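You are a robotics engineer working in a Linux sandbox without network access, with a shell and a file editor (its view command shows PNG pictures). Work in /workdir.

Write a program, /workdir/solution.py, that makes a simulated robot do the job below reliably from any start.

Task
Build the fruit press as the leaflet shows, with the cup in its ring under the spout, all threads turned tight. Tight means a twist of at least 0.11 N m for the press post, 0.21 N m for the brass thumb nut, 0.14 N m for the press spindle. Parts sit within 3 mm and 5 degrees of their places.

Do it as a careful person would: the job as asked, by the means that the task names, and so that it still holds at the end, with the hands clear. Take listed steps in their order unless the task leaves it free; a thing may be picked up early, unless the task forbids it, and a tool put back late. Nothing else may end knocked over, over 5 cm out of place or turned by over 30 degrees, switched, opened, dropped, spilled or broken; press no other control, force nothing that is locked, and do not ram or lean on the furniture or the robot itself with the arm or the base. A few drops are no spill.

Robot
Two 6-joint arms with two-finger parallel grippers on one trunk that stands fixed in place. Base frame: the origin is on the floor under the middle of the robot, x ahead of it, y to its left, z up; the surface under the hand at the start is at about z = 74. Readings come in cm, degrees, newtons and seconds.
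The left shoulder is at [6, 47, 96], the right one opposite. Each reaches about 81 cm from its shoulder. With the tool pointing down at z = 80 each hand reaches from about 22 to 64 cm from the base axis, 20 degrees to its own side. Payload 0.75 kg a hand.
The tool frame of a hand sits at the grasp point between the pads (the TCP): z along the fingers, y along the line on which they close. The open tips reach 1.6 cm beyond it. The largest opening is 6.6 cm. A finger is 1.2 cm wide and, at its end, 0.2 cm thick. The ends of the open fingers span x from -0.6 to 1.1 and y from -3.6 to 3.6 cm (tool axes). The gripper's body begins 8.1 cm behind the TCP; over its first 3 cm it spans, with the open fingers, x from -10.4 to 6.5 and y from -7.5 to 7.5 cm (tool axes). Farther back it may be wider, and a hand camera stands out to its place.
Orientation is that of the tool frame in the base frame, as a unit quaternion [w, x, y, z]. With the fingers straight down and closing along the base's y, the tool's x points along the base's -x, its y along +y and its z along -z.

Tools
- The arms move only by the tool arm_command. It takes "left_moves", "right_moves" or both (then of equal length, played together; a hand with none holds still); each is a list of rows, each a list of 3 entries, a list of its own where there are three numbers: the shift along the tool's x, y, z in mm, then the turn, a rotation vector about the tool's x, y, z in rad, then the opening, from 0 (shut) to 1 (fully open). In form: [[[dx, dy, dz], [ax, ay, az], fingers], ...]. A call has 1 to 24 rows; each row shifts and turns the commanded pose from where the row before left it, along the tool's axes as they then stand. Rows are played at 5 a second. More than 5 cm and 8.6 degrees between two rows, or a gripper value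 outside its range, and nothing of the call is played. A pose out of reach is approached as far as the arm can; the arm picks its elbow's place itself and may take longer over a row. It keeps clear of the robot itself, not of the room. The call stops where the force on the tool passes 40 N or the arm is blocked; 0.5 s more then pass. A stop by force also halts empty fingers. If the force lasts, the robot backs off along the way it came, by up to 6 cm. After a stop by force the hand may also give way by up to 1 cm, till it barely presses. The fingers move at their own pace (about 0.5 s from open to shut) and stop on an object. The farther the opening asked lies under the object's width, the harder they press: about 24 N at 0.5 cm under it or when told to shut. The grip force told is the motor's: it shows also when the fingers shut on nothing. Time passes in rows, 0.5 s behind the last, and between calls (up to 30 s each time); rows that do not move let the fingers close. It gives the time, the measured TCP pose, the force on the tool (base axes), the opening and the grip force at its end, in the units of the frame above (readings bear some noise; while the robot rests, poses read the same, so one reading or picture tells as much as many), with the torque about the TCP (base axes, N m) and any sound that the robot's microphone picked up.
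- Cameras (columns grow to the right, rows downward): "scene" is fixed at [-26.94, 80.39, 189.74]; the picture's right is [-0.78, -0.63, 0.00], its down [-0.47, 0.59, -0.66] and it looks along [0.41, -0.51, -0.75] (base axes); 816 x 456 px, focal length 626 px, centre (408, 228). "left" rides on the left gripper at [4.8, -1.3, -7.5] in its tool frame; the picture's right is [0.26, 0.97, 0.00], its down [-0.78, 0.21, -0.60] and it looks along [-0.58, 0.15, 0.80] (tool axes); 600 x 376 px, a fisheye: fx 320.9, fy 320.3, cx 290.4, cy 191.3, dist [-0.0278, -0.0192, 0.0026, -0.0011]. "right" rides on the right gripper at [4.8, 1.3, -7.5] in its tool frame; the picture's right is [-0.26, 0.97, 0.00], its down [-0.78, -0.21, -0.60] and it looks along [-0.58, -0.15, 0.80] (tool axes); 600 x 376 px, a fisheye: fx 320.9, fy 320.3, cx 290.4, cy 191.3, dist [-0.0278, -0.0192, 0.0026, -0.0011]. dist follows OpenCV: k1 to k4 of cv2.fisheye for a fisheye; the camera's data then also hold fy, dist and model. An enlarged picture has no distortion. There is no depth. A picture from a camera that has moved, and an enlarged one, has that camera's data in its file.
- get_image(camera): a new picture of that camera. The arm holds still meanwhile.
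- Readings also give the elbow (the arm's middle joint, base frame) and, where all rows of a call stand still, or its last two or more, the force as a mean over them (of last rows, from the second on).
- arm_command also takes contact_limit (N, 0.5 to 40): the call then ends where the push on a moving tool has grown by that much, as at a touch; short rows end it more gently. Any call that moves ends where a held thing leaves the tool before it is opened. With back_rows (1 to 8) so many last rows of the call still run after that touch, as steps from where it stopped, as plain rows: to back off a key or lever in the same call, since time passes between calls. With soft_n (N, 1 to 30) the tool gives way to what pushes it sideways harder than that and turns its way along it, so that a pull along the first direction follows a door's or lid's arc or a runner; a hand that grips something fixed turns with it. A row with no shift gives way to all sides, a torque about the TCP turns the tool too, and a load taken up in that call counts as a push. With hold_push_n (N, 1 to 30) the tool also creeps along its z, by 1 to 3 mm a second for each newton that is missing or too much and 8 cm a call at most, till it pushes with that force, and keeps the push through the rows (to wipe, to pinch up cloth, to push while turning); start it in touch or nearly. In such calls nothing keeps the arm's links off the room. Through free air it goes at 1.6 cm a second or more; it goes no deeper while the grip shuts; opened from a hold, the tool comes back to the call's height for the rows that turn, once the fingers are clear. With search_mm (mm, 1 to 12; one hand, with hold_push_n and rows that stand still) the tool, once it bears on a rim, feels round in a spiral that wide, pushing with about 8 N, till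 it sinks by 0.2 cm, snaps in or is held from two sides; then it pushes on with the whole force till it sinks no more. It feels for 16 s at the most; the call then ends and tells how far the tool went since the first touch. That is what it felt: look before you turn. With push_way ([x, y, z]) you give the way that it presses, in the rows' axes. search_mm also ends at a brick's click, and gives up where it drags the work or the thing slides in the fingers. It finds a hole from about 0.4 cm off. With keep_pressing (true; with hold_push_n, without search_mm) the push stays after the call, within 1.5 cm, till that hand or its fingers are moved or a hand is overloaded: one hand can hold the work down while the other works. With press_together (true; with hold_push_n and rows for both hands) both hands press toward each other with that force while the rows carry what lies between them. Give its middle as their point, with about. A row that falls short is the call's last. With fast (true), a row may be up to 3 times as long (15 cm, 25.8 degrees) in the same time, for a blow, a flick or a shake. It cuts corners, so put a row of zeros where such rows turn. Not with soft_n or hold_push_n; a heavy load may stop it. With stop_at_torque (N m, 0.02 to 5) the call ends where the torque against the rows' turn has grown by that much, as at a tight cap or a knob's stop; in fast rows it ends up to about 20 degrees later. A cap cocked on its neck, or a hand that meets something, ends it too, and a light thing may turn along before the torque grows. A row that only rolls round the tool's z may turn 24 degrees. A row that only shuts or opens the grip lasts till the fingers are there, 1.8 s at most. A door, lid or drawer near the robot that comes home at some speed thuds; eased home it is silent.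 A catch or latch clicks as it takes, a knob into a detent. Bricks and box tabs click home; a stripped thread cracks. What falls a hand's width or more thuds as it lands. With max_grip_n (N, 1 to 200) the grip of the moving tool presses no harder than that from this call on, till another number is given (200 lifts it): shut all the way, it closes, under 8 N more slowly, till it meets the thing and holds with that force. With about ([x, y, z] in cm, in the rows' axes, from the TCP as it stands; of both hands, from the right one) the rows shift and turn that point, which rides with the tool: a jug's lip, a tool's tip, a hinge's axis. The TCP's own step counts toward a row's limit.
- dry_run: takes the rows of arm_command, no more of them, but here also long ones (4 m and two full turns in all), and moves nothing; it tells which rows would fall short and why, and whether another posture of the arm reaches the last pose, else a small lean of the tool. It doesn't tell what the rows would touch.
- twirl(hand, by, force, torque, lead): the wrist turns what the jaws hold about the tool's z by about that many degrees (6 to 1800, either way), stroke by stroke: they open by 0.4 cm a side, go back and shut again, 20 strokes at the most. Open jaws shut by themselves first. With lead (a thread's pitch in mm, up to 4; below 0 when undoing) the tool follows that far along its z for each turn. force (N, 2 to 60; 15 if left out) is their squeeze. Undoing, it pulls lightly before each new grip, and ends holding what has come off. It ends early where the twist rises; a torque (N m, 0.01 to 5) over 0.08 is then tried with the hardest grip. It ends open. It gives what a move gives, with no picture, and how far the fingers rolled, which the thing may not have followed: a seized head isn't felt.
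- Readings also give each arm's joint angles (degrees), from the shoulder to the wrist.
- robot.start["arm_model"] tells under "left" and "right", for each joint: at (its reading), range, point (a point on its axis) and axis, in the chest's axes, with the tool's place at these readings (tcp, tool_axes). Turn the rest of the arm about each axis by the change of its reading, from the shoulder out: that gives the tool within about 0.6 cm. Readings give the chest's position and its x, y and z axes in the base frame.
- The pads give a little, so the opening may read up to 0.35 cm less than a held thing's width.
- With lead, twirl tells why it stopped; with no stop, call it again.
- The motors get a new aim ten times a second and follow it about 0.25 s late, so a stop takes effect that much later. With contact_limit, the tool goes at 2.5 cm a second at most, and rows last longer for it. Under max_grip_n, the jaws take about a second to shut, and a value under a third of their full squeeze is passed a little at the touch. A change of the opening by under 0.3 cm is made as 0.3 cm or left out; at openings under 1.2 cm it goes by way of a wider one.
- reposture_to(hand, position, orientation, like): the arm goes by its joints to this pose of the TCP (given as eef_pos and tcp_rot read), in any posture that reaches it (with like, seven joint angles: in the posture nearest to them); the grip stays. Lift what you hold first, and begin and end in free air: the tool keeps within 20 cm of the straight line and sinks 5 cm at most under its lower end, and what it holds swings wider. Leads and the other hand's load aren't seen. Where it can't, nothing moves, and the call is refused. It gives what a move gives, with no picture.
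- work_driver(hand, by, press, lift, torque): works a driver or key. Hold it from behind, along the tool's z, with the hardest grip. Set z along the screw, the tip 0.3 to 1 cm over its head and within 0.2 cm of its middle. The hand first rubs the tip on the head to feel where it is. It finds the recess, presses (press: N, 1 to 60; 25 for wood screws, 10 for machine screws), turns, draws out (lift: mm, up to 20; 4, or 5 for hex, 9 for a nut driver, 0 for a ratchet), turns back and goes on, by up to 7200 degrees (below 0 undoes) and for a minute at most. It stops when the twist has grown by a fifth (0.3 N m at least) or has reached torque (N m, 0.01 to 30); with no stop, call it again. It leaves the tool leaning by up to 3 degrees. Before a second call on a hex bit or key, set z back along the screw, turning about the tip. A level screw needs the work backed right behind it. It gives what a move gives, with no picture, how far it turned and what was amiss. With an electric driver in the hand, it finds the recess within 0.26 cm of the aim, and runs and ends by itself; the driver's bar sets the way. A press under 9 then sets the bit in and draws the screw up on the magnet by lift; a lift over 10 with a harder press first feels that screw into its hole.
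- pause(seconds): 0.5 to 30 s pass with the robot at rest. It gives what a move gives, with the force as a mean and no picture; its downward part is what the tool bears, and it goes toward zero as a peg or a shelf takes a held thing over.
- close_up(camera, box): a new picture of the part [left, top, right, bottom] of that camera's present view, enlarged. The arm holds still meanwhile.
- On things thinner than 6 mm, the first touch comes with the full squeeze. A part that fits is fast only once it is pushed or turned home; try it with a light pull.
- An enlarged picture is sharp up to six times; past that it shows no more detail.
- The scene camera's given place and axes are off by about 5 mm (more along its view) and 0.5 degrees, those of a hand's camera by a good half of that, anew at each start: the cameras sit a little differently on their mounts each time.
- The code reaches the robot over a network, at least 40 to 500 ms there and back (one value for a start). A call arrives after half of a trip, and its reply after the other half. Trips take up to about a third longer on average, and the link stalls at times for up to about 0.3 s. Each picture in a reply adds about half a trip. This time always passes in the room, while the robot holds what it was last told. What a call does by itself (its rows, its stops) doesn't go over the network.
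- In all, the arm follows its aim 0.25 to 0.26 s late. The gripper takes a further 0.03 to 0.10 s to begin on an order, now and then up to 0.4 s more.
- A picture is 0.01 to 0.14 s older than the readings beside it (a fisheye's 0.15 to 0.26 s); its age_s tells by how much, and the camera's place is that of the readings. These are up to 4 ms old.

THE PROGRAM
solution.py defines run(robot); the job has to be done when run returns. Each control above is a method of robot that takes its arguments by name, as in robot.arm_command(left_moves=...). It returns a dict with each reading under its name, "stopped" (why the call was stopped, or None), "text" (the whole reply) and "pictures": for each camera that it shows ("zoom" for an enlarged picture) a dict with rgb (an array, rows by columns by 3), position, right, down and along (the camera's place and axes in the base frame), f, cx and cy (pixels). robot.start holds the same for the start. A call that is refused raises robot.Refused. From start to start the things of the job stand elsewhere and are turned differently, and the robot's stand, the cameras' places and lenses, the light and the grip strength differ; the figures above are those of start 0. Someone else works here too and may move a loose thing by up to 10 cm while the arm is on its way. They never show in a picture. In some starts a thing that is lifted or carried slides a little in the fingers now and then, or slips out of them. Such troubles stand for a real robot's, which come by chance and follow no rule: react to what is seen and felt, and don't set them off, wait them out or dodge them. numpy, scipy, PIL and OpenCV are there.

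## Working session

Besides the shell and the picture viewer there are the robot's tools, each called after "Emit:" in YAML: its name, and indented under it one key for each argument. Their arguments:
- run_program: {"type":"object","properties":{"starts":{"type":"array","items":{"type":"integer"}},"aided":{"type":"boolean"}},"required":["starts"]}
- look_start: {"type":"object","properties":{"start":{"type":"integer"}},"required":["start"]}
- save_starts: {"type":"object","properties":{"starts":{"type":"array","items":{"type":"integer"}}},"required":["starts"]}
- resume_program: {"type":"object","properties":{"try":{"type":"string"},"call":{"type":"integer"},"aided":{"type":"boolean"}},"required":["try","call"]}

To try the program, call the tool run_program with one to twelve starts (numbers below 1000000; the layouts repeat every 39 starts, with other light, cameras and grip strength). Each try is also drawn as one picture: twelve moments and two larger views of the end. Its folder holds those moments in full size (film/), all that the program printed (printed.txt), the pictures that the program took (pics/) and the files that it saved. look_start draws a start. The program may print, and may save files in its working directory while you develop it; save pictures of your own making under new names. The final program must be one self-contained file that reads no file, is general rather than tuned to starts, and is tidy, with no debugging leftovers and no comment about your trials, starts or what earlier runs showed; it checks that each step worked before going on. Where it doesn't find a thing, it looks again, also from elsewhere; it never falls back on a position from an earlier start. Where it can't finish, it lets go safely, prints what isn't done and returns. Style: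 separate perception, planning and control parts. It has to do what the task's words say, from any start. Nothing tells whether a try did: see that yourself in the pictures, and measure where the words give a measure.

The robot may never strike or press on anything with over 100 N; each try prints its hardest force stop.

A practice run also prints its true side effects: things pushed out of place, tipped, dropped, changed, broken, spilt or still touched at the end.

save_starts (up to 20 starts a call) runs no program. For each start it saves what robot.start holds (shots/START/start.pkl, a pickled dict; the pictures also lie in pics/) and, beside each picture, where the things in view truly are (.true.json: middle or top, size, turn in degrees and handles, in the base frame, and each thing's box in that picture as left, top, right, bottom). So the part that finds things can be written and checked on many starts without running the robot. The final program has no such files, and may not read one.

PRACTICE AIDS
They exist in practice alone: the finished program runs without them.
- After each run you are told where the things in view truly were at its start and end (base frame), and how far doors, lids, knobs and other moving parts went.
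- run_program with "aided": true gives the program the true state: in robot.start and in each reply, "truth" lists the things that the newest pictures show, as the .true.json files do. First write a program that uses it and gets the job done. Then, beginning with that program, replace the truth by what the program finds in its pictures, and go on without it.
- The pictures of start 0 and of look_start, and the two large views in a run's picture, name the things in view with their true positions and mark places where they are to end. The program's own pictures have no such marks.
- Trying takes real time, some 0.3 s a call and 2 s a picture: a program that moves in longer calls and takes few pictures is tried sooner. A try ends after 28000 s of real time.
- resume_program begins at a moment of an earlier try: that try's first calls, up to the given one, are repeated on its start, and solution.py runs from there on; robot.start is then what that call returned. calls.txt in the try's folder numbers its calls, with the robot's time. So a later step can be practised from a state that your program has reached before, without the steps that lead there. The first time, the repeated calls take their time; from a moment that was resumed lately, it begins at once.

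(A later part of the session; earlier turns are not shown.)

```bash
cd /workdir; cat src/d_vision.py
```

```text
# ======================================================================================================================
# Perception: from pictures to poses
# ======================================================================================================================

Fit = namedtuple("Fit", "pose information support seen")


class Picture:
    """A pinhole picture, the pose of its camera, and what is known to stand in the way."""

    def __init__(self, data):
        self.rgb = data["rgb"]
        self.stated = pose(data["position"], squared_up(np.stack([data["right"], data["down"], data["along"]], 1)))
        self.camera = self.stated
        self.focal, self.centre = data["f"], np.array([data["cx"], data["cy"]]) - 0.5
        self.size = np.array(self.rgb.shape[1::-1])
        self.covered = np.zeros(self.rgb.shape[:2], np.uint8)
        self.hiders = []
        self.light = cv2.GaussianBlur((self.rgb / np.float32(128)) ** np.float32(2.2), (0, 0), 0.8)

    def pixels(self, points):
        """Where points that are given in the camera's frame lie in the picture."""
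        return points[..., :2] / points[..., 2:].clip(0.3) * self.focal + self.centre

    def cover(self, corners, margin):
        """Marks the hull of some points, given in the camera's frame, as hiding what lies behind it."""
        hull = cv2.convexHull(self.pixels(corners).clip(-2e4, 2e4).astype(np.int32))
        cv2.fillConvexPoly(self.covered, hull, 1)
        cv2.polylines(self.covered, [hull], True, 1, 2 * max(1, round(margin)))

    def shows(self, frame, points, solids=()):
        """Which points of a part with this pose and these solids can be seen."""
        local = moved(inv(self.camera) @ frame, points)
        pixels = self.pixels(local)
        shown = (local[:, 2] > 1) & (pixels > 4).all(1) & (pixels < self.size - 5).all(1)
        shown[shown] = self.covered[pixels[shown, 1].astype(int), pixels[shown, 0].astype(int)] == 0
        obstacles = placed(frame, solids) + self.hiders
        if obstacles and shown.any():
            shown[shown] = ~Solids(obstacles).hide(self.camera[:3, 3], moved(frame, points[shown]))
        return shown

    def colours(self):
        """How well each pixel passes for each colour that the parts have, from 0 to 255."""
        rgb = cv2.GaussianBlur(self.rgb, (0, 0), 1.0).astype(np.float32) + 4
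        ratios = np.log(rgb[..., :2] / rgb[..., 1:])
        grey = (np.abs(ratios).max(2) < 0.2) & (rgb[..., 1] > 70) & (self.covered == 0)
        bench = np.median(rgb[grey], 0) if grey.sum() > 500 else np.full(3, 130.0)
        red, green, blue = np.moveaxis(np.log(rgb / bench), 2, 0)

        def above(value, low, high):
            return ((value - low) / (high - low)).clip(0, 1).astype(np.float32)

        warm, reddish = above(red - blue, 0.2, 0.4), above(red - 3 * green + 2 * blue, -0.2, 0.1)
        bright = above(np.maximum(red, green), -0.65, -0.4)
        shares = {"red": warm * reddish, "wood": warm * (1 - reddish), "plain": 1 - warm, "light": bright,
                  "metal": (1 - warm) * above(cv2.dilate(green, np.ones((3, 3))), -0.45, -0.05),
                  "dark": (1 - warm) * (1 - bright), "paper": above(red - blue, 0.04, 0.1) * above(blue, -0.6, -0.4)}
        return {name: (255 * share).astype(np.uint8) for name, share in shares.items()}

    def profiles(self, pixels, normals, signs, steps):
        """Along the normal of each pixel: how steeply the light changes, and the contrast where that peaks."""
        profile = 0
        for aside in (-1.5, 0, 1.5):
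            at = (pixels + aside * normals[:, ::-1] * [1, -1])[:, None] + normals[:, None] * steps[:, None]
            profile = profile + cv2.remap(self.light, at.astype(np.float32), None, cv2.INTER_LINEAR,
                                          borderMode=cv2.BORDER_REPLICATE) / 3
        slope = np.gradient(profile, steps[1] - steps[0], axis=1)
        strength = np.where(signs[:, None] * slope[..., 0] < 0, 0, norm(slope, axis=2))
        peak = np.zeros(strength.shape, bool)
        peak[:, 1:-1] = (strength[:, 1:-1] >= strength[:, 2:]) & (strength[:, 1:-1] >= strength[:, :-2])
        return strength, peak * strength / np.sqrt(profile.mean(2) + 0.02) * 64

    def edges_across(self, pixels, normals, signs, reach):
        """For each pixel the offset along its normal to the likeliest edge within reach, and that edge's contrast."""
        steps = np.arange(-reach - 0.5, reach + 0.51, 0.5)
        strength, contrast = self.profiles(pixels, normals, signs, steps)
        best = (np.sqrt(contrast) * np.exp(-0.8 * (steps / reach) ** 2)).argmax(1).clip(1, len(steps) - 2)
        before, at, after = (strength[np.arange(len(pixels)), best + k] for k in (-1, 0, 1))
        offsets = steps[best] + (0.25 * (before - after) / np.minimum(before - 2 * at + after, -1e-6)).clip(-0.5, 0.5)
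        return offsets, contrast[np.arange(len(pixels)), best]


def sureness(contrast):
    return ((contrast - 2) / 6).clip(0, 1)


def projected(pictures, shape, frame):
    """The visible edges of a posed shape: for each picture their pixels, normals and signs, and for all of them
    how they move along their normals with a twist of the shape."""
    outlines, rates = [], [np.zeros((0, 6))]
    for picture in pictures:
        view = inv(picture.camera) @ frame
        points, ways, signs = shape.outline(inv(view)[:3, 3])
        shown = picture.shows(frame, points, shape.solids)
        if shown.any():
            points, local = points[shown], moved(view, points[shown])
            pixels = picture.pixels(local)
            along = picture.pixels(local + 0.01 * ways[shown] @ view[:3, :3].T) - pixels
            normals = along[:, ::-1] * [1, -1] / (norm(along, axis=1, keepdims=True) + 1e-12)
            pull = np.c_[normals, -(normals * local[:, :2]).sum(1) / local[:, 2]] * picture.focal / local[:, 2:] @ view[:3, :3]
            outlines.append((picture, pixels, normals, signs[shown]))
            rates.append(np.c_[pull, np.cross(points, pull)])
    return outlines, np.vstack(rates)


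def likely_twists(pictures, shape, guess, doubt, count):
    """Draws twists of a guessed pose from their covariance and breeds those that put most edges on the pictures'."""
    outlines, rates = projected(pictures, shape, guess)
    if len(rates) < 8:
        return [np.zeros(6)]
    scatter = math.sqrt(np.einsum("ni,ij,nj->n", rates, doubt, rates).mean())
    reach, random = int(min(150, 4 * scatter + 6)), np.random.default_rng(0)
    merit = np.vstack([np.sqrt(sureness(picture.profiles(*outline, np.arange(-reach, reach + 1.0))[1]))
                       for picture, *outline in outlines]).astype(np.float32)
    chosen = random.permutation(len(rates))[:220]
    rates, merit = rates[chosen], merit[chosen]
    prior, metric = inv(doubt), rates.T @ rates / len(rates)
    twists = np.vstack([np.zeros(6), 1.3 * random.multivariate_normal(np.zeros(6), doubt, 3000)])
    for blur in np.geomspace(max(2.0, scatter / 3.5), 1.5, 4):
        soft = np.max([np.roll(merit, k, 1) * (1 - (k / (1.8 * blur)) ** 2) for k in range(-int(1.8 * blur), int(1.8 * blur) + 1)], 0)
        soft -= 0.7 * soft.mean(1, keepdims=True)
        columns = (twists @ rates.T + reach + 0.5).astype(int).clip(0, 2 * reach)
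        scores = soft[np.arange(len(rates)), columns].mean(1) - np.einsum("ni,ij,nj->n", twists, prior, twists) / 250
        best = twists[np.argsort(-scores)[:60]]
        steps = random.multivariate_normal(np.zeros(6), inv(4 * prior + 10 * metric / blur ** 2), (24, len(best)))
        twists = np.vstack([best, *(best + steps)])
    distinct = [best[0]]
    for twist in best:
        if len(distinct) < count and all((twist - other) @ metric @ (twist - other) > 6 for other in distinct):
            distinct.append(twist)
    return distinct


def refine(pictures, shape, guess, prior, frame):
    """Moves a shape from a pose that is nearly right till its edges lie on the pictures'."""
    for reach in (6, 4.5, 3.5, 2.5, 2):
        outlines, rates = projected(pictures, shape, frame)
        if not outlines:
            return Fit(frame, np.zeros((6, 6)), 0.0, 0)
        offsets, contrast = np.hstack([picture.edges_across(*outline, reach) for picture, *outline in outlines])
        twist, known = np.zeros(6), to_twist(inv(guess) @ frame)
        for width in (0.7, 0.45, 0.3):
            trust = sureness(contrast) / (1 + ((offsets - rates @ twist) / (width * reach)) ** 2) ** 2 / (0.45 * reach) ** 2
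            information = rates.T @ (rates * trust[:, None])
            twist = np.linalg.solve(information + prior, rates.T @ (trust * offsets) - prior @ known)
        frame = frame @ from_twist(twist)
    agreeing = np.sqrt(sureness(contrast)) * np.exp(-0.5 * ((offsets - rates @ twist) / 0.8) ** 2)
    return Fit(frame, information, agreeing.mean(), len(offsets))


def fit_shape(pictures, shape, guess, doubt):
    """The pose in which a shape agrees best with some pictures, given a guess and the covariance of its twist."""
    prior = inv(doubt)

    def merit(fit):
        twist = to_twist(inv(guess) @ fit.pose)
        return fit.support - twist @ prior @ twist / 250

    fits = []
    for twist in likely_twists(pictures, shape, guess, doubt, 3):
        if not fits or max(fit.support for fit in fits) < 0.8:
            fits.append(refine(pictures, shape, guess, prior, guess @ from_twist(twist)))
    return max(fits, key=merit)


def colour_support(picture, shape, frame):
    """The share of a posed shape's visible spots that have their colour, for the colour that does worst."""
    points, shares = np.array([point for _, point in shape.spots]), {}
    pixels = picture.pixels(moved(inv(picture.camera) @ frame, points)).round().astype(int)
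    for (colour, _), (x, y), shown in zip(shape.spots, pixels, picture.shows(frame, points)):
        if shown:
            shares.setdefault(colour, []).append(picture.colours[colour][y, x] / 255)
    return min(map(np.mean, shares.values()), default=0.0)


def likely_places(picture, shape, area, yaws=None, level=TABLE, cell=0.3, count=4):
    """Poses at which an upright shape may stand in the area (middle, half sizes), judged by key edges and colours.

    The picture is laid flat at each height that matters, so that moving the shape only shifts its pattern."""
    keys = shape.keys[np.linspace(0, len(shape.keys) - 1, min(len(shape.keys), 110)).astype(int)]
    spots = np.array([point for _, point in shape.spots])
    border = int(norm(np.vstack([keys[:, :2], spots[:, :2]]), axis=1).max() / cell) + 2
    middle, half = np.asarray(area[0][:2]), (np.ones(2) * area[1] / cell).astype(int)
    x, y = np.meshgrid(*(middle[i] + cell * np.arange(-half[i] - border, half[i] + border + 1) for i in (0, 1)))
    soft = cv2.GaussianBlur(picture.rgb, (0, 0), max(0.5, 0.45 * cell * picture.focal / norm(picture.camera[:3, 3] - [*middle, level])))
    layers = {}

    def layer(z):
        if z not in layers:
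            at = picture.pixels(moved(inv(picture.camera), np.stack([x, y, 0 * x + level + z], -1))).astype(np.float32)
            hidden = cv2.dilate(cv2.remap(picture.covered, at, None, cv2.INTER_NEAREST, borderValue=1), np.ones((3, 3)))
            flat = cv2.remap(soft, at, None, cv2.INTER_LINEAR).astype(np.float32)
            slopes = cv2.Sobel(flat, -1, 1, 0) / 8, cv2.Sobel(flat, -1, 0, 1) / 8
            across = [np.abs(slopes[1] * math.cos(a) - slopes[0] * math.sin(a)).max(2) for a in np.arange(8) * np.pi / 8]
            maps = {k: cv2.GaussianBlur((across[k] - across[k - 4]) / (across[k] + across[k - 4] + 4), (0, 0), 0.6)
                    for k in range(8)}
            maps.update({name: cv2.remap(picture.colours[name], at, None, cv2.INTER_LINEAR) / np.float32(255) - 0.7
                         for name in {name for name, _ in shape.spots}})
            layers[z] = {name: np.where(hidden, np.float32(0), values) for name, values in maps.items()}
        return layers[z]

    yaws = (np.arange(0, shape.period, 4.0) if shape.period else [0.0]) if yaws is None else yaws
    scores = np.zeros((len(yaws), 2 * half[1] + 1, 2 * half[0] + 1), np.float32)
    for score, yaw in zip(scores, yaws):
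        ways = np.round((np.degrees(np.arctan2(keys[:, 4], keys[:, 3])) + yaw) / 22.5).astype(int) % 8
        for points, names in ((keys[:, :3], ways), (spots, [name for name, _ in shape.spots])):
            total = np.zeros_like(score)
            for (u, v), z, name in zip(np.round(moved(turn("z", yaw), points)[:, :2] / cell).astype(int) + border,
                                       np.round(points[:, 2] * 2) / 2, names):
                total += layer(z)[name][v:v + score.shape[0], u:u + score.shape[1]]
            score += total / len(points)
    best, turned, places = scores.max(0), scores.argmax(0), []
    for _ in range(count):
        v, u = np.unravel_index(best.argmax(), best.shape)
        if best[v, u] > 0:
            places.append((best[v, u], standing(*(middle + cell * ([u, v] - half)), level, yaws[turned[v, u]])))
        cv2.circle(best, (int(u), int(v)), int(1.5 / cell), -1.0, -1)
    return places


def fisheye_slopes(lens, pixels):
    """The directions, as slopes against the camera's axis, in which pixels of a hand's camera look."""
    plain = (pixels - [lens["cx"], lens["cy"]]) / [lens["f"], lens["fy"]]
    bent = angle = norm(plain, axis=-1, keepdims=True) + 1e-9
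    for _ in range(6):
        angle = bent / np.polyval([*lens["dist"][::-1], 1], angle ** 2)
    return plain / bent * np.tan(angle)


class Zoom:
    """Chooses the box of a hand's camera whose enlargement, the square round its corners, holds a given field."""

    def __init__(self, lens):
        height, width = lens["rgb"].shape[:2]
        columns = [span for span in itertools.combinations(range(0, width + 1, 20), 2) if span[1] - span[0] >= 80]
        rows = [span for span in itertools.combinations(range(0, height + 1, 25), 2) if span[1] - span[0] >= 50]
        self.boxes = np.array([(left, top, right, bottom) for left, right in columns for top, bottom in rows])
        slopes = fisheye_slopes(lens, self.boxes[:, [[0, 1], [2, 1], [0, 3], [2, 3]]])
        self.middles, self.halves = (slopes.min(1) + slopes.max(1)) / 2, np.ptp(slopes, axis=1).max(1) / 2

    def box_for(self, points, margin):
        slopes = (points[:, :2] / points[:, 2:].clip(0.3)).clip(-2, 2)
        needed = np.maximum(self.middles - slopes.min(0), slopes.max(0) - self.middles).max(1) + margin
        return self.boxes[(self.halves + 8 * (needed - self.halves).clip(0)).argmin()].tolist()


Sighting = namedtuple("Sighting", "hand joints press whitening")


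class Calibration:
    """Where the press stands, and by how much both arms are off their drawing.

    All of it is solved together from the poses in which the hands' cameras have seen the press."""

    DOUBT = np.r_[12, 12, 0.03, 2, np.tile([1.2, 0.6, 0.6, 3.5, 2, 3.5, 0.3, 0.3, 0.6, 0.005, 0.005, 0.005,
                                            0.25, 0.3, 0.2, 0.005, 0.005, 0.002], 2)]
    OWN = {"left": slice(4, 22), "right": slice(22, 40)}
    SLACK = spread(0.05, 0.1)

    def __init__(self, mounts):
        self.chains, self.sightings = {hand: Chain(hand, mount) for hand, mount in mounts.items()}, []
        self.expected = np.r_[48, 5, TABLE, np.zeros(37)]
        self.values, self.covariance = self.expected.copy(), np.diag(self.DOUBT ** 2)

    @property
    def press(self):
        return standing(*self.values[:4])

    def expect(self, place, within):
        self.values[:2] = self.expected[:2] = place
        self.covariance[[0, 1], [0, 1]] = within ** 2

    def _misses(self, hand, joints, seen):
        """How far off the press is expected from where a camera sees it, and how that changes with each value."""
        chain, own = Chain(hand, self.chains[hand].stated_mount), self.OWN[hand]

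        def miss(values):
            return to_twist(inv(chain.adjust(values[own]).camera(joints) @ seen) @ standing(*values[:4]))

        at, steps = miss(self.values), np.diag(1e-4 * self.DOUBT)
        rates = np.zeros(at.shape + self.values.shape)
        for k in np.r_[0:4, own]:
            rates[..., k] = (miss(self.values + steps[k]) - at) / steps[k, k]
        return at, rates

    def doubt(self, hand, joints):
        """The covariance of the press's pose, as a hand's camera will see it at these joint readings."""
        seen = inv(self.chains[hand].camera(joints)) @ self.press
        rates, carry = self._misses(hand, joints, seen)[1], adjoint(inv(seen))
        return rates @ self.covariance @ rates.T + carry @ self.SLACK @ carry.T

    def add(self, hand, joints, seen, information):
        """Takes in a sighting, in place of those from much the same posture."""
        carry = adjoint(inv(seen))
        noise = inv(information / 4 + inv(spread(10, 30))) + carry @ self.SLACK @ carry.T
        self.sightings = [s for s in self.sightings if s.hand != hand or np.abs(s.joints - joints).max() > 3]
        self.sightings.append(Sighting(hand, joints, seen, np.linalg.cholesky(inv(noise)).T))
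        groups = [(hand, *(np.array([s[k] for s in self.sightings if s.hand == hand]) for k in (1, 2, 3)))
                  for hand in sorted({s.hand for s in self.sightings})]
        for softness in (np.inf, 8.0, 4.0):
            misses = [(whitening, *self._misses(hand, joints, seen)) for hand, joints, seen, whitening in groups]
            at = np.vstack([np.einsum("nij,nj->ni", whitening, miss) for whitening, miss, _ in misses])
            rates = np.vstack([whitening @ rates for whitening, _, rates in misses])
            trust = 1 / (1 + (at ** 2).sum(1) / softness ** 2)
            self.covariance = inv(np.einsum("n,nij,nik->jk", trust, rates, rates) + np.diag(self.DOUBT ** -2.0))
            self.values = self.values - self.covariance @ (np.einsum("n,nij,ni->j", trust, rates, at)
                                                           + (self.values - self.expected) / self.DOUBT ** 2)
        for hand, chain in self.chains.items():
            chain.adjust(self.values[self.OWN[hand]])
```

```bash
cd /workdir; cat src/e_scene.py
```

```text
# ======================================================================================================================
# Perception: what is where
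# ======================================================================================================================

class Part:
    """A thing of the job. It stands free at a pose, or has a seat in a rack or the press, or is held in a hand.

    If it is missing, it has only the pose at which it was last seen."""

    def __init__(self, name, shape):
        self.name, self.shape = name, shape
        self.pose = self.rack = self.seat = self.target = self.taken_at = self.last_seen = None

    @property
    def solids(self):
        return [] if self.pose is None else placed(self.pose, self.shape.solids)


class World:
    """All that is known about the bench."""

    def __init__(self, calibration):
        self.calibration = calibration
        self.base = Part("base", BASE)
        self.stave_rack, self.post_rack = Part("stave rack", STAVE_RACK), Part("post rack", POST_RACK)
        self.staves = self._racked("stave", STAVE, self.stave_rack, STAVE_SEATS)
        self.posts = self._racked("post", POST, self.post_rack, POST_SEATS)
        self.nuts = self._racked("nut", NUT, self.post_rack, NUT_SEATS)
        self.hoop, self.ram, self.yoke = Part("hoop", HOOP), Part("ram", RAM), Part("yoke", YOKE)
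        self.spindle, self.cup, self.leaflet = Part("spindle", SPINDLE), Part("cup", CUP), Part("leaflet", LEAFLET)
        self.loose = [self.stave_rack, self.post_rack, self.hoop, self.ram, self.yoke, self.cup, self.leaflet, self.spindle]
        self.parts = [self.base, *self.loose, *self.staves, *self.posts, *self.nuts]
        self.surveyed = False

    @staticmethod
    def _racked(name, shape, rack, seats):
        parts = [Part(f"{name} {k + 1}", shape) for k in range(len(seats))]
        for part, seat in zip(parts, seats):
            part.rack, part.seat = rack, seat
        return parts

    @property
    def press(self):
        return self.calibration.press

    def contents(self, rack):
        return [part for part in self.parts if part.rack is rack]

    def shape_of(self, part):
        """A part's shape with whatever stands in it."""
        return part.shape.joined([(inner.shape, inner.seat) for inner in self.contents(part)])

    def put(self, part, frame):
        part.pose = frame
        for inner in self.contents(part):
            inner.pose = None if frame is None else frame @ inner.seat

    def build_in(self, part, seat, target):
        part.rack, part.seat, part.pose, part.target = self.base, seat, self.press @ seat, target

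    def take_out(self, part, frame):
        """Takes note that a part is in no seat, but has this pose."""
        part.rack = part.seat = part.target = None
        self.put(part, frame)

    def settle(self, part, frame, target):
        """Takes note of where a part is seen, in its place or not."""
        self.take_out(part, frame)
        if target.holds(part.shape, inv(self.press) @ frame):
            self.build_in(part, inv(self.press) @ frame, target)

    def lose(self, part, frame):
        part.last_seen = frame
        self.take_out(part, None)

    @property
    def missing(self):
        return [part for part in self.parts if part.last_seen is not None]

    def seated(self, target):
        return next((part for part in self.parts if part.target is target), None)

    def supply(self, shape):
        """The parts of a shape that are still to be built in; one that has come out of its rack goes first."""
        parts = [part for part in self.parts if part.shape is shape and not part.target]
        return [part for part in parts if not part.rack][:1] or parts

    def part_solids(self, without=()):
        self.put(self.base, self.press)
        return [solid for part in self.parts if part not in without for solid in part.solids]

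    def obstacles(self, without=()):
        """Everything that an arm has to keep off, with all the room that parts not yet found might fill."""
        x, y = self.press[:2, 3]
        solids = room_solids(self.press) + self.part_solids(without)
        solids += [tube(17, (0, 14), frame=standing(*part.last_seen[:2, 3], TABLE)) for part in self.missing]
        if not self.surveyed:
            solids.append(block((0, 200), both(200), (0, TABLE + 17)))
        if self.leaflet.pose is None:
            solids.append(block((x + 17, 200), (y - 60, y + 5), (0, TABLE + 27)))
        return solids


Finding = namedtuple("Finding", "pose support share")
NOTHING = Finding(np.eye(4), 0.0, 0.0)
UPRIGHT, LYING, FOUND = spread([0.6, 0.6, 0.12], [0.3, 0.3, 3]), spread([0.6, 0.6, 0.5], [10, 6, 4]), 0.42


def footprint(picture, bench):
    """The middle and half sizes of the piece of the bench (lowest and highest corner) that a picture shows."""
    cells = np.stack([*grid(*(np.arange(bench[0][i], bench[1][i] + 1, 2.0) for i in (0, 1))), ], 1)
    cells = cells[picture.shows(np.eye(4), np.c_[cells, np.full(len(cells), TABLE + 2)])]
    return ((cells.min(0) + cells.max(0)) / 2, np.ptp(cells, axis=0) / 2 + 3) if len(cells) > 20 else None


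def finding_in(picture, shape, guess, doubt):
    """How well a shape, fitted near a guess, agrees with the edges and colours of one picture."""
    fit = fit_shape([picture], shape, guess, doubt)
    share = fit.seen / len(shape.edges)
    return Finding(fit.pose, fit.support * min(1, 0.2 + colour_support(picture, shape, fit.pose)), share * (fit.seen >= 20))


def confirmed(pictures, shape, guess, doubt):
    """Fits a shape in each picture by itself, as the cameras' poses disagree a little, and blends what they find."""
    findings = [finding_in(picture, shape, guess, doubt) for picture in pictures]
    supports, shares = np.array([finding[1:] for finding in findings]).T
    weights = shares * supports ** 4 + 1e-9
    twist = weights @ to_twist(inv(guess) @ np.array([finding.pose for finding in findings])) / weights.sum()
    return Finding(guess @ from_twist(twist), shares ** 2 @ supports / ((shares ** 2).sum() + 0.02), shares.sum())


def find_shape(pictures, shape, bench, taken=(), levels=(TABLE,), doubt=UPRIGHT, yaws=None):
    """The pose on a piece of the bench, clear of some solids, at which a shape agrees best with some pictures."""
    leads, taken, balls = [], Solids(taken), balls_in(shape.solids)
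    for picture in pictures:
        area = footprint(picture, bench)
        for level in levels if area else ():
            leads += [(*lead, picture) for lead in likely_places(picture, shape, area, yaws, level, count=3)]
    leads = [lead for lead in leads if (bench[0] < lead[1][:2, 3]).all() and (lead[1][:2, 3] < bench[1]).all()
             and taken.clearance(moved(lead[1], balls[:, :3])[None], balls[:, 3], 1) > -1.3]
    findings = [finding_in(picture, shape, guess, doubt) for _, guess, picture in sorted(leads, key=lambda lead: -lead[0])[:10]]
    distinct = []
    for finding in sorted(findings, key=lambda finding: -finding.support * finding.share / (finding.share + 0.1)):
        if len(distinct) < 3 and all(norm(finding.pose[:3, 3] - other[:3, 3]) > 1.5 for other in distinct):
            distinct.append(finding.pose)
    return max((confirmed(pictures, shape, guess, doubt) for guess in distinct), key=lambda found: found.support, default=NOTHING)


class Eyes:
    """Takes pictures with the hands' cameras and keeps the calibration and the world up to date with them."""

    def __init__(self, robot, world, arms):
        self.robot, self.world, self.arms, self.calibration = robot, world, arms, world.calibration
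        self.zoom = Zoom(robot.start["pictures"]["left"])
        self.scene = self.press_in_scene = None

    def _aim(self, picture, without=()):
        """Gives a picture its camera's true pose and all that may hide something from it, but for some parts."""
        without = [inner for part in without for inner in (part, *self.world.contents(part))]
        if picture.anchored is None:
            picture.camera = self.arms[picture.hand].chain.camera(picture.joints)
        else:
            picture.camera = self.world.press @ picture.anchored
        picture.hiders = picture.robot_solids + room_solids(self.world.press)[1:2] + self.world.part_solids(without)
        picture.hiders += [solid for part, solids in picture.loads if part not in without for solid in solids]
        return picture

    def photograph(self, hand, points, margin=0.04, without=()):
        """An enlarged picture that holds some points."""
        arm, mount = self.arms[hand], self.arms[hand].chain.mount
        box = self.zoom.box_for(moved(inv(arm.tool @ mount), points), margin)
        picture = Picture(self.robot.close_up(camera=hand, box=box)["pictures"]["zoom"])
        picture.hand, picture.joints, picture.anchored = hand, arm.joints, None
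        for sign in (1, -1):
            picture.cover(moved(inv(mount), finger_corners(arm.width, sign, (1.7, -4.4, -5.6))), 0.012 * picture.focal)
        picture.robot_solids = [solid for other in self.arms.values() if other is not arm
                                for solid in other.solids]
        picture.loads = [(other.load, other.load_solids) for other in self.arms.values() if other.load]
        return self._aim(picture, without)

    def _from_scene(self, data):
        """A picture of the scene camera, with the arms covered up."""
        picture = Picture(data)
        for solid in (solid for arm in self.arms.values() for solid in arm.solids):
            picture.cover(moved(inv(picture.camera), corners_of(solid)), 1)
        picture.hand, picture.robot_solids, picture.loads = "scene", [], []
        return picture

    def overview(self, reply):
        """Finds the press roughly in the picture of the scene camera. Tells whether that worked."""
        self.scene = self._from_scene(reply["pictures"]["scene"])
        found = find_shape([self.scene], BASE, np.array([(25, -25), (72, 35)]), doubt=spread([1, 1, 0.3], [0.4, 0.4, 3]),
                           yaws=np.arange(-20, 21, 4.0))
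        if found.support > 0.25:
            self.calibration.expect(found.pose[:2, 3], 2.0 if found.support > 0.55 else 4.0)
        return found.support > 0.55

    def align_scene(self):
        """Measures where the scene camera takes the press to be, once the press's true place is known."""
        self.press_in_scene = press = self.world.press
        fit = fit_shape([self.overlook(press[:3, 3], 18)], BASE, press, spread([1.5, 1.5, 0.7], [0.4, 0.4, 1]))
        note("scene", support=fit.support, err=to_twist(inv(press) @ fit.pose))
        if fit.support > 0.5:
            self.press_in_scene = fit.pose

    def overlook(self, place, within):
        """An enlarged piece of the scene camera's view that shows the bench round a place."""
        points = corners_of(block(both(within), both(within), (0, within), standing(*place[:2], TABLE)))
        pixels = self.scene.pixels(moved(inv(self.scene.stated), points)).clip(0, self.scene.size).astype(int)
        box = [*pixels.min(0).tolist(), *pixels.max(0).tolist()]
        picture = self._from_scene(self.robot.close_up(camera="scene", box=box)["pictures"]["zoom"])
        picture.anchored = inv(self.press_in_scene) @ picture.stated
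        return picture

    def sight_press(self, hand):
        """Looks at the press and calibrates with it. Tells whether it was seen."""
        calibration, arm = self.calibration, self.arms[hand]
        doubt = calibration.doubt(hand, arm.joints)
        off = math.sqrt(np.trace(doubt[:3, :3])) + 10 * math.sqrt(np.trace(doubt[3:, 3:]))
        corners = [corners_of(solid) for solid in BASE.solids if off > 0.3 or solid[0][2, 3] > 2]
        picture = self.photograph(hand, moved(calibration.press, np.vstack(corners)), 0.02 + min(0.3, off / 50), [self.world.base])
        fit = fit_shape([picture], BASE, calibration.press, 2 * doubt)
        if fit.support < 0.7 and off > 0.25:
            area, yaws = (calibration.press[:3, 3], min(30, 3 + 2 * off)), yaw_of(calibration.press) + np.arange(-9, 10, 3.0)
            leads = [lead for lift in (-3, -1.5, 0, 1.5, 3) for lead in likely_places(picture, BASE, area, yaws, TABLE + lift, 0.4, 2)]
            fits = [fit_shape([picture], BASE, guess, spread(1, 3)) for _, guess in sorted(leads, key=lambda lead: -lead[0])[:3]]
            fit = max([fit, *fits], key=lambda fit: fit.support * (fit.seen >= 60))
        note("press", hand, off=off, support=fit.support, seen=fit.seen, err=to_twist(inv(calibration.press) @ fit.pose) * [1, 1, 1, 57, 57, 57], show=(picture, BASE, fit.pose), quiet=off < 0.3 and fit.support > 0.7)
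        if fit.seen < 60 or fit.support < (0.7 if off > 0.25 else 0.55):
            return False
        calibration.add(hand, arm.joints, inv(picture.camera) @ fit.pose, fit.information)
        return True

    def at_press(self, hand, points):
        """A close picture of some points by the press, its camera anchored to the press as it shows there."""
        world, picture = self.world, self.photograph(hand, points, 0.15, [self.world.base])
        shape, doubt = world.shape_of(world.base), self.calibration.doubt(hand, picture.joints)
        fit = fit_shape([picture], shape, world.press, 3 * doubt)
        note("anchor", hand, support=fit.support, seen=fit.seen, err=to_twist(inv(world.press) @ fit.pose) * [1, 1, 1, 57, 57, 57], show=(picture, shape, fit.pose))
        if fit.seen >= 40 and fit.support > 0.45:
            seen = inv(picture.camera) @ fit.pose
            if fit.support > 0.6:
                self.calibration.add(hand, picture.joints, seen, fit.information)
            picture.anchored = inv(seen)
        return picture

    def measure(self, part, pictures, guess, doubts):
        """The pose of a part that is about where it is guessed to be, or None. A wider doubt has to pay off."""
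        pictures, fit = [self._aim(picture, [part]) for picture in pictures], None
        for doubt in doubts:
            if fit is None or fit.support < 0.75:
                wider = fit_shape(pictures, part.shape, guess, doubt)
                fit = wider if fit is None or (wider.support > fit.support + 0.05 and wider.seen > 0.7 * fit.seen) else fit
        for picture in pictures:
            note("measure", part.name, picture.hand, support=fit.support, seen=fit.seen, err=to_twist(inv(guess) @ fit.pose) * [1, 1, 1, 57, 57, 57], show=(picture, part.shape, fit.pose))
        return fit.pose if fit.seen >= 12 and fit.support > part.shape.least_support else None

    def measure_load(self, arm, pictures):
        """Measures how a hand holds its load. Tells whether the load was seen."""
        guess, pads = arm.load_pose, arm.tool @ shift(PAD_MIDDLE, 0, 1.0)
        seen = self.measure(arm.load, pictures, guess, [spread_about(guess, pads, [slide, 0.1, slide], [1.2, swing, 1.2])
                                                        for slide, swing in ((0.25, 3), (0.3, 7), (0.6, 14), (0.8, 25))])
        if seen is not None:
            arm.in_tool = inv(arm.tool) @ seen
        return seen is not None

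    def locate(self, hand, part):
        """Looks closely at a part, and at the rack that it stands in. Tells whether it is still about there."""
        world = self.world
        picture = self.photograph(hand, moved(part.pose, part.shape.corners), 0.25 if part.rack else 0.1)
        if part.rack:
            stages = [(part.rack, world.shape_of(part.rack), [0.6, 0.6, 0.12], [0.3, 0.3, 3]),
                      (part, part.shape, [0.1, 0.1, 0.05], [1.5, 1.5, 2])]
        elif lean_of(part.pose) < 20:
            stages = [(part, part.shape, [0.6, 0.6, 0.12], [1, 1, 3])]
        else:
            stages = [(part, part.shape, [0.4, 0.4, 0.08], [1, 1, 3])]
        for seen, shape, shifts, degrees in stages:
            doubt = spread_about(seen.pose, pose(moved(seen.pose, seen.shape.middle)), shifts, degrees)
            fit = fit_shape([self._aim(picture, [seen])], shape, seen.pose, doubt)
            note("locate", seen.name, support=fit.support, seen=fit.seen, err=to_twist(inv(seen.pose) @ fit.pose) * [1, 1, 1, 57, 57, 57], show=(picture, shape, fit.pose))
            if fit.seen < 12 or fit.support < part.shape.least_support - 0.05:
                return False
            world.put(seen, fit.pose)
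        return True

    def locate_load(self, arm, holder):
        """The pose at which one hand's camera sees the other hand's load, or None."""
        guess, part = holder.load_pose, holder.load
        picture = self.photograph(arm.hand, moved(guess, part.shape.corners), 0.1)
        return self.measure(part, [picture], guess, [spread_about(guess, holder.tool, shifts, degrees)
                                                     for shifts, degrees in ((0.3, 2), (0.5, 5))])

    def scan(self, hand):
        """A wide picture of what lies beyond the fingers."""
        return self.photograph(hand, moved(self.arms[hand].chain.camera(self.arms[hand].joints), [(-0.65, -1.1, 1), (0.65, 0.2, 1)]), 0)

    def search(self, part, pictures, near=None, guesses=()):
        """The pose at which some pictures show a loose part: at a guessed one, near a place or anywhere; or None."""
        world, middle = self.world, self.world.press[:2, 3]
        bench = (middle - [25, 63], middle + [40, 63]) if near is None else (near[:2] - 14, near[:2] + 14)
        pictures, taken = [self._aim(picture, [part]) for picture in pictures], world.part_solids([part, *world.contents(part)])
        findings = [confirmed(pictures, part.shape, guess, spread([0.4, 0.4, 0.4], [2, 2, 3])) for guess in guesses]
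        levels = (TABLE, TABLE + BOARD_TOP)
        if part is world.spindle:
            findings.append(self._racked_spindle(pictures))
        else:
            yaws = np.arange(-40, 41, 2.0) if part is world.leaflet else None
            findings.append(find_shape(pictures, world.shape_of(part), bench, taken, levels[:1 + world.surveyed], yaws=yaws))
        for rest in part.shape.rests if world.surveyed or part is world.spindle else ():
            found = find_shape(pictures, part.shape.laid(rest), bench, taken, levels, LYING)
            findings.append(found._replace(pose=found.pose @ rest))
        found = max(findings, key=lambda found: found.support)
        note("search", part.name, supports=np.array([f.support for f in findings]), at=found.pose[:3, 3], yaw=yaw_of(found.pose), lean=lean_of(found.pose), show=(pictures[-1], part.shape, found.pose) if world.surveyed else None)
        return found.pose if found.support > FOUND else None

    def _racked_spindle(self, pictures):
        if self.world.post_rack.pose is None:
            return NOTHING
        upright, doubt = self.world.post_rack.pose @ SPINDLE_SEAT, spread([0.4, 0.4, 0.15], [1, 1, 10])
        picture = max(pictures, key=lambda picture: picture.shows(upright, SPINDLE.edges[:, :3]).sum())
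        turned = [finding_in(picture, SPINDLE, upright @ turn("z", yaw), doubt) for yaw in range(0, 180, 20)]
        return confirmed(pictures, SPINDLE, max(turned, key=lambda found: found.support).pose, doubt)
```

```bash
cd /workdir; cat src/f_planning.py
```

```text
# ======================================================================================================================
# Planning: free paths, viewpoints and grasps
# ======================================================================================================================

TAKING_GAP, SWEEP_GAP, RELEASE_GAP, LIFT = 0.55, 0.5, 0.3, 2.8
HANDOVER_COST, RELAY_COST, AWKWARD = 3.0, 9.0, 7.0


class Stuck(Exception):
    """A step cannot be done the way it was tried."""


class Space:
    """The room that one arm has among some solids, with a given opening and perhaps a load (solids in the tool's frame)."""

    def __init__(self, chain, solids, opening=FULL_OPENING, load=()):
        self.chain, self.solids = chain, Solids(solids)
        self.groups = [finger_balls(opening), body_balls(chain.hand) + [0, 0, 0, 0.2]] + ([balls_in(load)] if load else [])

    def clearance(self, joints, enough=3.0):
        """How far the arm keeps from everything in each posture; far below zero where it cannot take the posture."""
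        result = np.full(len(joints), -9.0)
        able = joint_room(joints) > -3
        if able.any():
            elbow, wrist, tool = self.chain.frames(joints[able])
            links = np.concatenate([moved(frame, np.outer(np.linspace(*ends, 6), UP))
                                    for frame, ends in ((elbow, (-20, 0)), (wrist, (-25, -3)))], 1)
            sets = [(moved(tool, balls[:, :3]), balls[:, 3]) for balls in self.groups] + [(links, 3.5)]
            result[able] = np.min([self.solids.clearance(*balls, enough) for balls in sets], 0)
        return result

    def route(self, start, goal, margin=2.5, upright=None):
        """A joint path that keeps the margin, or near its ends as much of it as the ends have; or None.

        On the way an axis of the tool may have to stay about upright."""
        ends = np.array([start, goal])
        places, rooms = self.chain.tool(ends)[:, :3, 3], self.clearance(ends, margin)

        def leans(path):
            return np.zeros(len(path)) if upright is None else np.arccos((self.chain.tool(path)[:, 2, :3] @ upright).clip(-1, 1))

        def free(path):
            away = norm(self.chain.tool(path)[:, None, :3, 3] - places, axis=2)
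            needed = np.minimum((rooms - 0.15 * np.abs(rooms) - 0.1 + 0.15 * away).min(1), margin - 0.1)
            return (self.clearance(path, margin) >= needed) & (leans(path) < leans(ends).max() + 0.35)

        def leg(first, second):
            return np.linspace(first, second, 2 + int(np.abs((second - first) * [1, 1, 1, 0.4, 0.4, 0.25]).max() / 1.2))

        if free(leg(start, goal)).all():
            return leg(start, goal)
        random = np.random.default_rng(0)
        lifted = [self.chain.joints_for(shift(z=rise) @ tool @ shift(z=-back))
                  for tool in self.chain.tool(ends) for rise, back in ((4, 0), (9, 0), (0, 5), (7, 5), (15, 8))]
        blends = [start + (goal - start) * share for share in (0, 0.3, 0.7, 1)]
        raised = [q + [0, -back, -up, 0, 0, 0] for q in blends for back, up in ((12, -5), (25, -8), (40, -15), (15, 15))]
        loose = start + (goal - start) * random.random((40, 1)) + random.normal([0, -25, 5, 0, 0, 0], 18, (40, 6))
        nodes = np.vstack([lifted, raised, loose])
        if upright is not None:
            tools = self.chain.tool(np.vstack([np.linspace(start, goal, 7)[1:-1], raised, loose[:20]]))
            nodes = np.vstack([nodes, self.chain.joints_for(np.array([righted(tool, upright) for tool in tools]))])
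        nodes = nodes[joint_room(nodes) > 0]
        nodes = np.vstack([ends, nodes[free(nodes)]])
        lengths = norm((nodes[:, None] - nodes) * [1, 1, 0.8, 0.3, 0.4, 0.3], axis=2) + 6
        checked = {}
        while len(checked) < 250:
            order = shortest_way(lengths)
            if not order:
                break
            for pair in zip(order, order[1:]):
                if pair not in checked:
                    checked[pair] = free(leg(*nodes[list(pair)])).all()
                if not checked[pair]:
                    lengths[pair] = lengths[pair[::-1]] = np.inf
                    break
            else:
                return np.vstack([leg(nodes[i], nodes[j]) for i, j in zip(order, order[1:])])
        return None


def righted(tool, axis):
    """A tool pose, turned about its TCP by as little as it takes for an axis of the tool to point up."""
    across = np.cross(axis, tool[2, :3])
    return tool @ from_twist([0, 0, 0, *(across / (norm(across) + 1e-9) * math.atan2(norm(across), axis @ tool[2, :3]))])


def shortest_way(lengths):
    """The nodes on the shortest way from node 0 to node 1."""
    costs, before = lengths[0].copy(), np.zeros(len(lengths), int)
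    for _ in range(5):
        through = costs[:, None] + lengths
        before = np.where(through.min(0) < costs, through.argmin(0), before)
        costs = np.minimum(costs, through.min(0))
    order = [1] if np.isfinite(costs[1]) else []
    while order and order[0] != 0:
        order.insert(0, int(before[order[0]]))
    return order


def viewpoints(space, target, distances, margin=3.0):
    """Postures in which the hand's camera has a point in clear view beyond the fingers, and their distances."""
    swing, tilt, roll, distance = grid(np.arange(-75, 76, 25), np.arange(0, 61, 12), np.arange(-150, 151, 30), distances)
    tools = pointing((0, 0, 0), space.chain.bearing_to(target) + swing, tilt, roll)
    sight = np.array([-0.1, 0.05 * space.chain.side, 1.0])
    tools[:, :3, 3] = target - np.einsum("nij,nj->ni", tools[:, :3, :3], space.chain.mount[:3, 3] + np.outer(distance, sight))
    joints = space.chain.joints_for(tools)
    able = np.flatnonzero(joint_room(joints) > 3)
    able = able[space.clearance(joints[able], margin) >= margin]
    return joints[able], distance[able]


def side_view(space, present, points, hiders, other_eye, across, avoid=()):
    """A posture from which a hand's camera sees some points well: from another side than another eye does, as nearly
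    as may be along a line across, and not from the places to avoid."""
    target, hiders = points.mean(0), Solids(hiders)
    postures = np.vstack([present, viewpoints(space, target, (24, 32), 5.0)[0]])
    cameras = space.chain.camera(postures)
    sights, other = cameras[:, :3, 3] - target, (other_eye - target) / norm(other_eye - target)
    ways = sights / norm(sights, axis=1, keepdims=True)
    merits = 40 * norm(np.cross(ways, other), axis=1).clip(None, 0.85) + 30 * np.abs(ways @ across).clip(None, 0.65)
    merits -= 0.7 * norm(sights, axis=1) + 0.08 * np.abs(postures - present).max(1)
    for place in avoid:
        merits -= 2 * (12 - norm(cameras[:, :3, 3] - place, axis=1)).clip(0)
    ahead = moved(inv(cameras[0]), target)
    in_view = ahead[2] > 15 and abs(ahead[0]) < 0.55 * ahead[2] and -0.95 < ahead[1] / ahead[2] < -0.1
    merits[0] += 8 if in_view and space.clearance(present[None], 4.0)[0] >= 4 else -np.inf
    best = np.argsort(-merits)[:120]
    merits = merits[best] - [50 * hiders.hide(camera[:3, 3], points).mean() for camera in cameras[best]]
    note("side view", merit=merits.max(), stay=best[merits.argmax()] == 0, sight=sights[best[merits.argmax()]], across=abs(ways[best[merits.argmax()]] @ across))
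    return postures[best[merits.argmax()]] if np.isfinite(merits.max()) else None


def way_up(chain, joints, height):
    """A joint path that takes the fingers straight up, swinging them out only as far as the arm's reach asks."""
    tool, path = chain.tool(joints), [joints]
    bearing, tilt = chain.bearing_to(tool[:3, 3]), 0
    for z in np.arange(tool[2, 3] + 1, height + 1):
        for tilt in np.arange(tilt, 90, 1.0):
            swung = turn("z", bearing) @ turn("y", -tilt) @ turn("z", -bearing) @ tool
            posture = chain.joints_for(pose((*tool[:2, 3], z), swung[:3, :3]))
            if posture[2] > 35 and posture[4] < 118:
                path.append(posture)
                break


def parking(hand):
    return DRAWN[hand].joints_for(pointing((30, 41 * SIDES[hand], 118), -14 * SIDES[hand], 10))


def posture_cost(joints):
    """Grows as a joint nears an end of its range or the arm straightens; endless where no room is left to correct."""
    room = joint_room(joints)
    return np.where(room < 3, np.inf, ((13 - room).clip(0) / 6) ** 2 + ((48 - joints[..., 2]).clip(0) / 14) ** 2)


def opening_for(width, gap):
    return min(FULL_OPENING, width + 2 * gap)


def grip_costs(chain, solids, grips, frames, away, gap):
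    """The cost of each grip on a part in each of some poses: the open hand comes and goes along its fingers, the
    part along a shift that leads away."""
    tools = frames @ np.array([grip.tool for grip in grips])[:, None]
    widths, costs = (np.array([grip[k] for grip in grips])[:, None] for k in (1, 2))
    postures = [chain.joints_for(tools @ shift(z=-back)) for back in (0, 2, 5)]
    ends = [postures[0], postures[2], chain.joints_for(pose(away) @ tools)]
    costs = costs + np.max([posture_cost(joints) for joints in ends], 0) + 1.2 * (1 + tools[..., 2, 2])
    costs[np.ptp(ends, axis=0).max(-1) > 60] = np.inf
    for width in np.unique(widths):
        space, clear = Space(chain, solids, opening_for(width, gap)), np.full(costs.shape, 0.6)
        for joints in postures:
            chosen = np.isfinite(costs) & (widths == width) & (clear > 0.05)
            clear[chosen] = np.minimum(clear[chosen], space.clearance(joints[chosen], 0.6))
        costs += np.where(clear > 0.05, ((0.6 - clear) / 0.4) ** 2, np.inf)
    return costs


def other_hand(hand):
    return "left" if hand == "right" else "right"


def putting_costs(chain, solids, shape, grips, target):
    """The cost of each grip for each seat of a target and each way round that the part fits there."""
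    return np.stack([cost + np.max([grip_costs(chain, solids, grips, seat @ turn("z", -turned) @ shape.symmetries,
                                               target.way_out(seat), RELEASE_GAP) for turned in {0, target.lead_in}], 0)
                     for seat, cost in zip(target.seats, target.costs)], 1)


def meeting(giver, taker, held, shape, costs, solids):
    """Where one hand, holding a part, can give it to the other, whose grips have some costs.

    Gives the cost of that, the giver's joints and the taker's grip, or None."""
    offers = []
    in_the_way = Solids(placed(held.tool, hand_solids(held.width, 2 * RELEASE_GAP))
                        + placed(held.tool @ shift(z=-3), hand_solids(held.width + 2 * RELEASE_GAP)))
    for k in np.argsort(costs)[:min(60, np.isfinite(costs).sum())]:
        grip = shape.grips[k]
        balls, tools = np.vstack([finger_balls(opening_for(grip.width, TAKING_GAP)), body_balls(taker.hand)]), shape.symmetries @ grip.tool
        room = np.min([in_the_way.clearance(moved(tools @ shift(z=-back), balls[:, :3]), balls[:, 3], 1.5) for back in (0, 3)], 0)
        offers += [Grip(tool, grip.width, costs[k] + 1.5 - free) for tool, free in zip(tools, room) if free > 0.3]
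    offers = sorted(offers, key=lambda grip: grip.cost)[:150]
    x, y, z, swing, tilt, roll = grid((29, 37), (-9, 0, 9), (106,), (-45, -20, 0, 20, 45), (5, 20, 35, 50, 65), (-75, -45, -20, 0, 20, 45, 75))
    tools = pointing(np.c_[x, y, z], swing - 60 * giver.side, tilt, roll)
    postures = giver.joints_for(tools)
    ease = posture_cost(postures) + posture_cost(giver.joints_for(tools @ shift(z=-5)))
    postures, frames, ease = postures[ease < 2], tools[ease < 2] @ inv(held.tool), ease[ease < 2]
    if not offers:
        return None
    takes = frames @ np.array([grip.tool for grip in offers])[:, None]
    totals = np.array([grip.cost for grip in offers])[:, None] + ease + 3 * (1 - np.abs(frames[:, 2, 2]))
    totals += np.maximum(posture_cost(taker.joints_for(takes)), posture_cost(taker.joints_for(takes @ shift(z=-5))))
    for offer, place in zip(*np.unravel_index(np.argsort(totals, axis=None)[:min(40, np.isfinite(totals).sum())], totals.shape)):
        giving = Space(giver, solids, held.width, placed(inv(held.tool), shape.solids))
        taking = Space(taker, solids + giver.solids(postures[place], held.width)[:2])
        if min(giving.clearance(postures[place][None]), taking.clearance(taker.joints_for(takes[offer, place])[None])) > 2:
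            return totals[offer, place], postures[place], offers[offer]
    return None


Pick = namedtuple("Pick", "cost hand part variant grip")


def plan_pick(world, parts, target):
    """The hand, the part out of some alike and the grip with which a target is best served: straight, by way of the
    other hand, or else by setting the part down for a new grip."""
    shape, target, picks, takes, puts = parts[0].shape, target.within(world.press), [], {}, {}
    variants = np.concatenate([shape.symmetries @ lean for lean in [np.eye(4), *shape.leans]])
    frames = np.concatenate([part.pose @ variants for part in parts])
    chains = world.calibration.chains
    for hand, chain in chains.items():
        takes[hand] = grip_costs(chain, world.obstacles(parts if len(parts) == 1 else ()), shape.grips, frames, LIFT * UP, TAKING_GAP)
        takes[hand] += np.tile(np.arange(len(variants)) >= len(shape.symmetries), len(parts))
        puts[hand] = putting_costs(chain, world.obstacles(parts), shape, shape.grips, target).min((1, 2))
        puts[hand][puts[hand] > AWKWARD - 1] = np.inf

    def pick(hand, k, cost):
        part, variant = divmod(takes[hand][k].argmin(), len(variants))
        return Pick(cost + takes[hand][k].min(), hand, parts[part], variants[variant], shape.grips[k])

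    for hand in SIDES:
        k = (takes[hand].min(1) + puts[hand]).argmin()
        picks += [pick(hand, k, puts[hand][k]), pick(hand, takes[hand].min(1).argmin(), RELAY_COST)]
    for hand in SIDES:
        ease = takes[hand].min(1)
        for k in np.argsort(ease + np.random.default_rng(0).random(len(ease)))[:8]:
            if ease[k] + HANDOVER_COST + puts[other_hand(hand)].min() < min(pick.cost for pick in picks):
                met = meeting(chains[hand], chains[other_hand(hand)], shape.grips[k], shape, puts[other_hand(hand)], world.obstacles(parts))
                picks += [pick(hand, k, HANDOVER_COST + met[0])] if met else []
    return min(picks, key=lambda pick: pick.cost)


def free_spots(world, part):
    """Poses on the bench, or on the board's front corners, at which a part can rest clear of all else."""
    shape = part.shape
    radius = norm(moved(shape.stance, shape.corners)[:, :2], axis=1).max()
    spots = standing(*grid(np.arange(radius - 20.5, 12, 3), np.arange(-48, 49, 3), 0))
    if radius < 3.2:
        spots = np.concatenate([standing(-12, both(8.5), BOARD_TOP), spots])
    floor = np.stack(grid(np.arange(-15, 16.0), np.arange(-15, 16.0), 0.7), 1)
    floor, spots = floor[norm(floor, axis=1) < radius + 2], world.press @ spots
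    return spots[Solids(world.obstacles([part])).clearance(moved(spots, floor), 0.5, 0.2) > 0.1] @ shape.stance


def plan_rest(world, chain, part, grip, target):
    """The pose at which a hand should set its load down: close by, or where a target is then served best; or None."""
    spots = free_spots(world, part)
    middle = chain.stand[:3, 3] * [0, 0 if target else 0.5, 0] + [32, 0, TABLE]
    spots = spots[np.argsort(norm(spots[:, :3, 3] - middle, axis=1))[:24], None] @ part.shape.symmetries
    costs = grip_costs(chain, world.obstacles([part]), [grip], spots.reshape(-1, 4, 4), LIFT * UP, RELEASE_GAP)
    costs, rests = costs.reshape(len(spots), -1), []
    for k in np.flatnonzero(costs.min(1) < AWKWARD)[:12:2]:
        resting = Part(part.name, part.shape)
        resting.pose = spots[k, costs[k].argmin()]
        rests.append((costs[k].min() + (plan_pick(world, [resting], target).cost if target else 0), resting.pose))
    return min(rests, key=lambda rest: rest[0], default=(0, None))[1]


class Sweep(namedtuple("Sweep", "merit hand hold tilt bearings")):
    """How a hand turns a round part: its tilt, and the bearings that it passes in one stroke, clockwise."""

    def tools(self, frames, bearings):
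        return frames @ pinching((0, 0, self.hold.height), bearings, self.tilt, self.hold.depth)


def nimble(joints):
    """Whether postures are far enough from the ends of the joints' ranges and from a straight elbow or wrist."""
    return (joint_room(joints) > 4) & (joints[..., 2] > 36) & (joints[..., 4] > 18)


def longest_run(able, joints):
    """The indices of the longest stretch of a round of postures that an arm can pass in one go."""
    runs = [[]]
    for k in np.tile(np.arange(len(able)), 2):
        if not able[k] or np.abs(joints[k] - joints[k - 1]).max() > 15:
            runs.append([])
        runs[-1] += [k] * int(able[k])
    return max(runs, key=len)


def plan_sweep(chain, solids, frames, hold):
    """The best way for an arm to turn a part that sinks from the first pose to the last."""
    space, bearings, sweeps = Space(chain, solids, opening_for(hold.width, SWEEP_GAP)), np.arange(180, -180, -5.0), []
    for tilt in range(-70, 71, 5):
        sweep = Sweep(0, chain.hand, hold, tilt, bearings)
        postures = [chain.joints_for(sweep.tools(frame, bearings)) for frame in frames]
        able = nimble(np.array(postures)).all(0)
        for joints in postures:
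            able[able] = space.clearance(joints[able], 0.3) >= 0.3
        run = longest_run(able, postures[0])
        if len(run) > 4:
            span = 5 * (len(run) - 1)
            sweeps.append(sweep._replace(merit=min(span, 200) - abs(tilt), bearings=bearings[run[0]] - np.arange(0, span + 1, 5)))
    return max(sweeps, default=None)


class Crank(namedtuple("Crank", "merit hand bearing tilt first")):
    """How shut fingers push the spindle's bar round: their bearing and tilt, and the azimuth at which a stroke begins.

    The angles of a stroke count clockwise from there; the bar runs some degrees ahead of the fingers."""

    RADIUS, DIP, SPAN, AHEAD, HOP = 3.3, 1.3, 215, 26, shift(z=3.5)

    @property
    def finger(self):
        """The point of the tool that is level with the bar."""
        return PAD_MIDDLE, 0, FINGER_TIP - self.DIP / math.cos(math.radians(self.tilt))

    def tools(self, foot, angles):
        """The tool's poses at some angles of a stroke, for a spindle whose foot is at a given place."""
        places = moved(standing(*foot, self.first - np.asarray(angles)), (self.RADIUS, 0, BAR_HEIGHT))
        return pinching(places, self.bearing, self.tilt, FINGER_TIP - self.finger[2])

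    def angle_of(self, tool, foot):
        x, y, _ = moved(tool, self.finger) - foot
        return wrapped(self.first - math.degrees(math.atan2(y, x)) - self.SPAN / 2) + self.SPAN / 2

    def way_at(self, angle):
        """The direction in which fingers at an angle have to push the bar."""
        return turn("z", self.first - angle - self.AHEAD - 90)[:3, 0]

    def entry(self, chain, spindle):
        """The first angle at which the fingers can come down beside the bar of a spindle with this pose."""
        angles, space = np.arange(0, 180, 5), Space(chain, placed(spindle, SPINDLE.solids[2:]), 0)
        tools = self.tools(spindle[:3, 3], angles)
        room = np.min([space.clearance(chain.joints_for(shift(z=rise) @ tools), 0.7) for rise in (0, 1, 2)], 0)
        return angles[room.round(2).argmax()]


def plan_crank(chain, solids, top, home):
    """The best way for an arm to crank the spindle, whose foot sinks from one place to another."""
    bearing, angles, cranks = chain.bearing_to(top), np.arange(0, Crank.SPAN + 1, 5), []
    high, low = Space(chain, solids + placed(pose(top), SPINDLE.solids[:2]), 0), Space(chain, solids, 0)
    for tilt, early in itertools.product(range(0, 61, 5), (75, 90, 105)):
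        crank = Crank(-tilt - early / 10, chain.hand, bearing, tilt, bearing + 180 + early)
        postures = chain.joints_for(np.array([crank.tools(top, angles), crank.tools(home, angles), Crank.HOP @ crank.tools(top, angles)]))
        if nimble(postures).all() and min(high.clearance(postures[0]).min(), low.clearance(postures[1]).min()) > 0.2:
            cranks.append(crank)
    return max(cranks, default=None)
```

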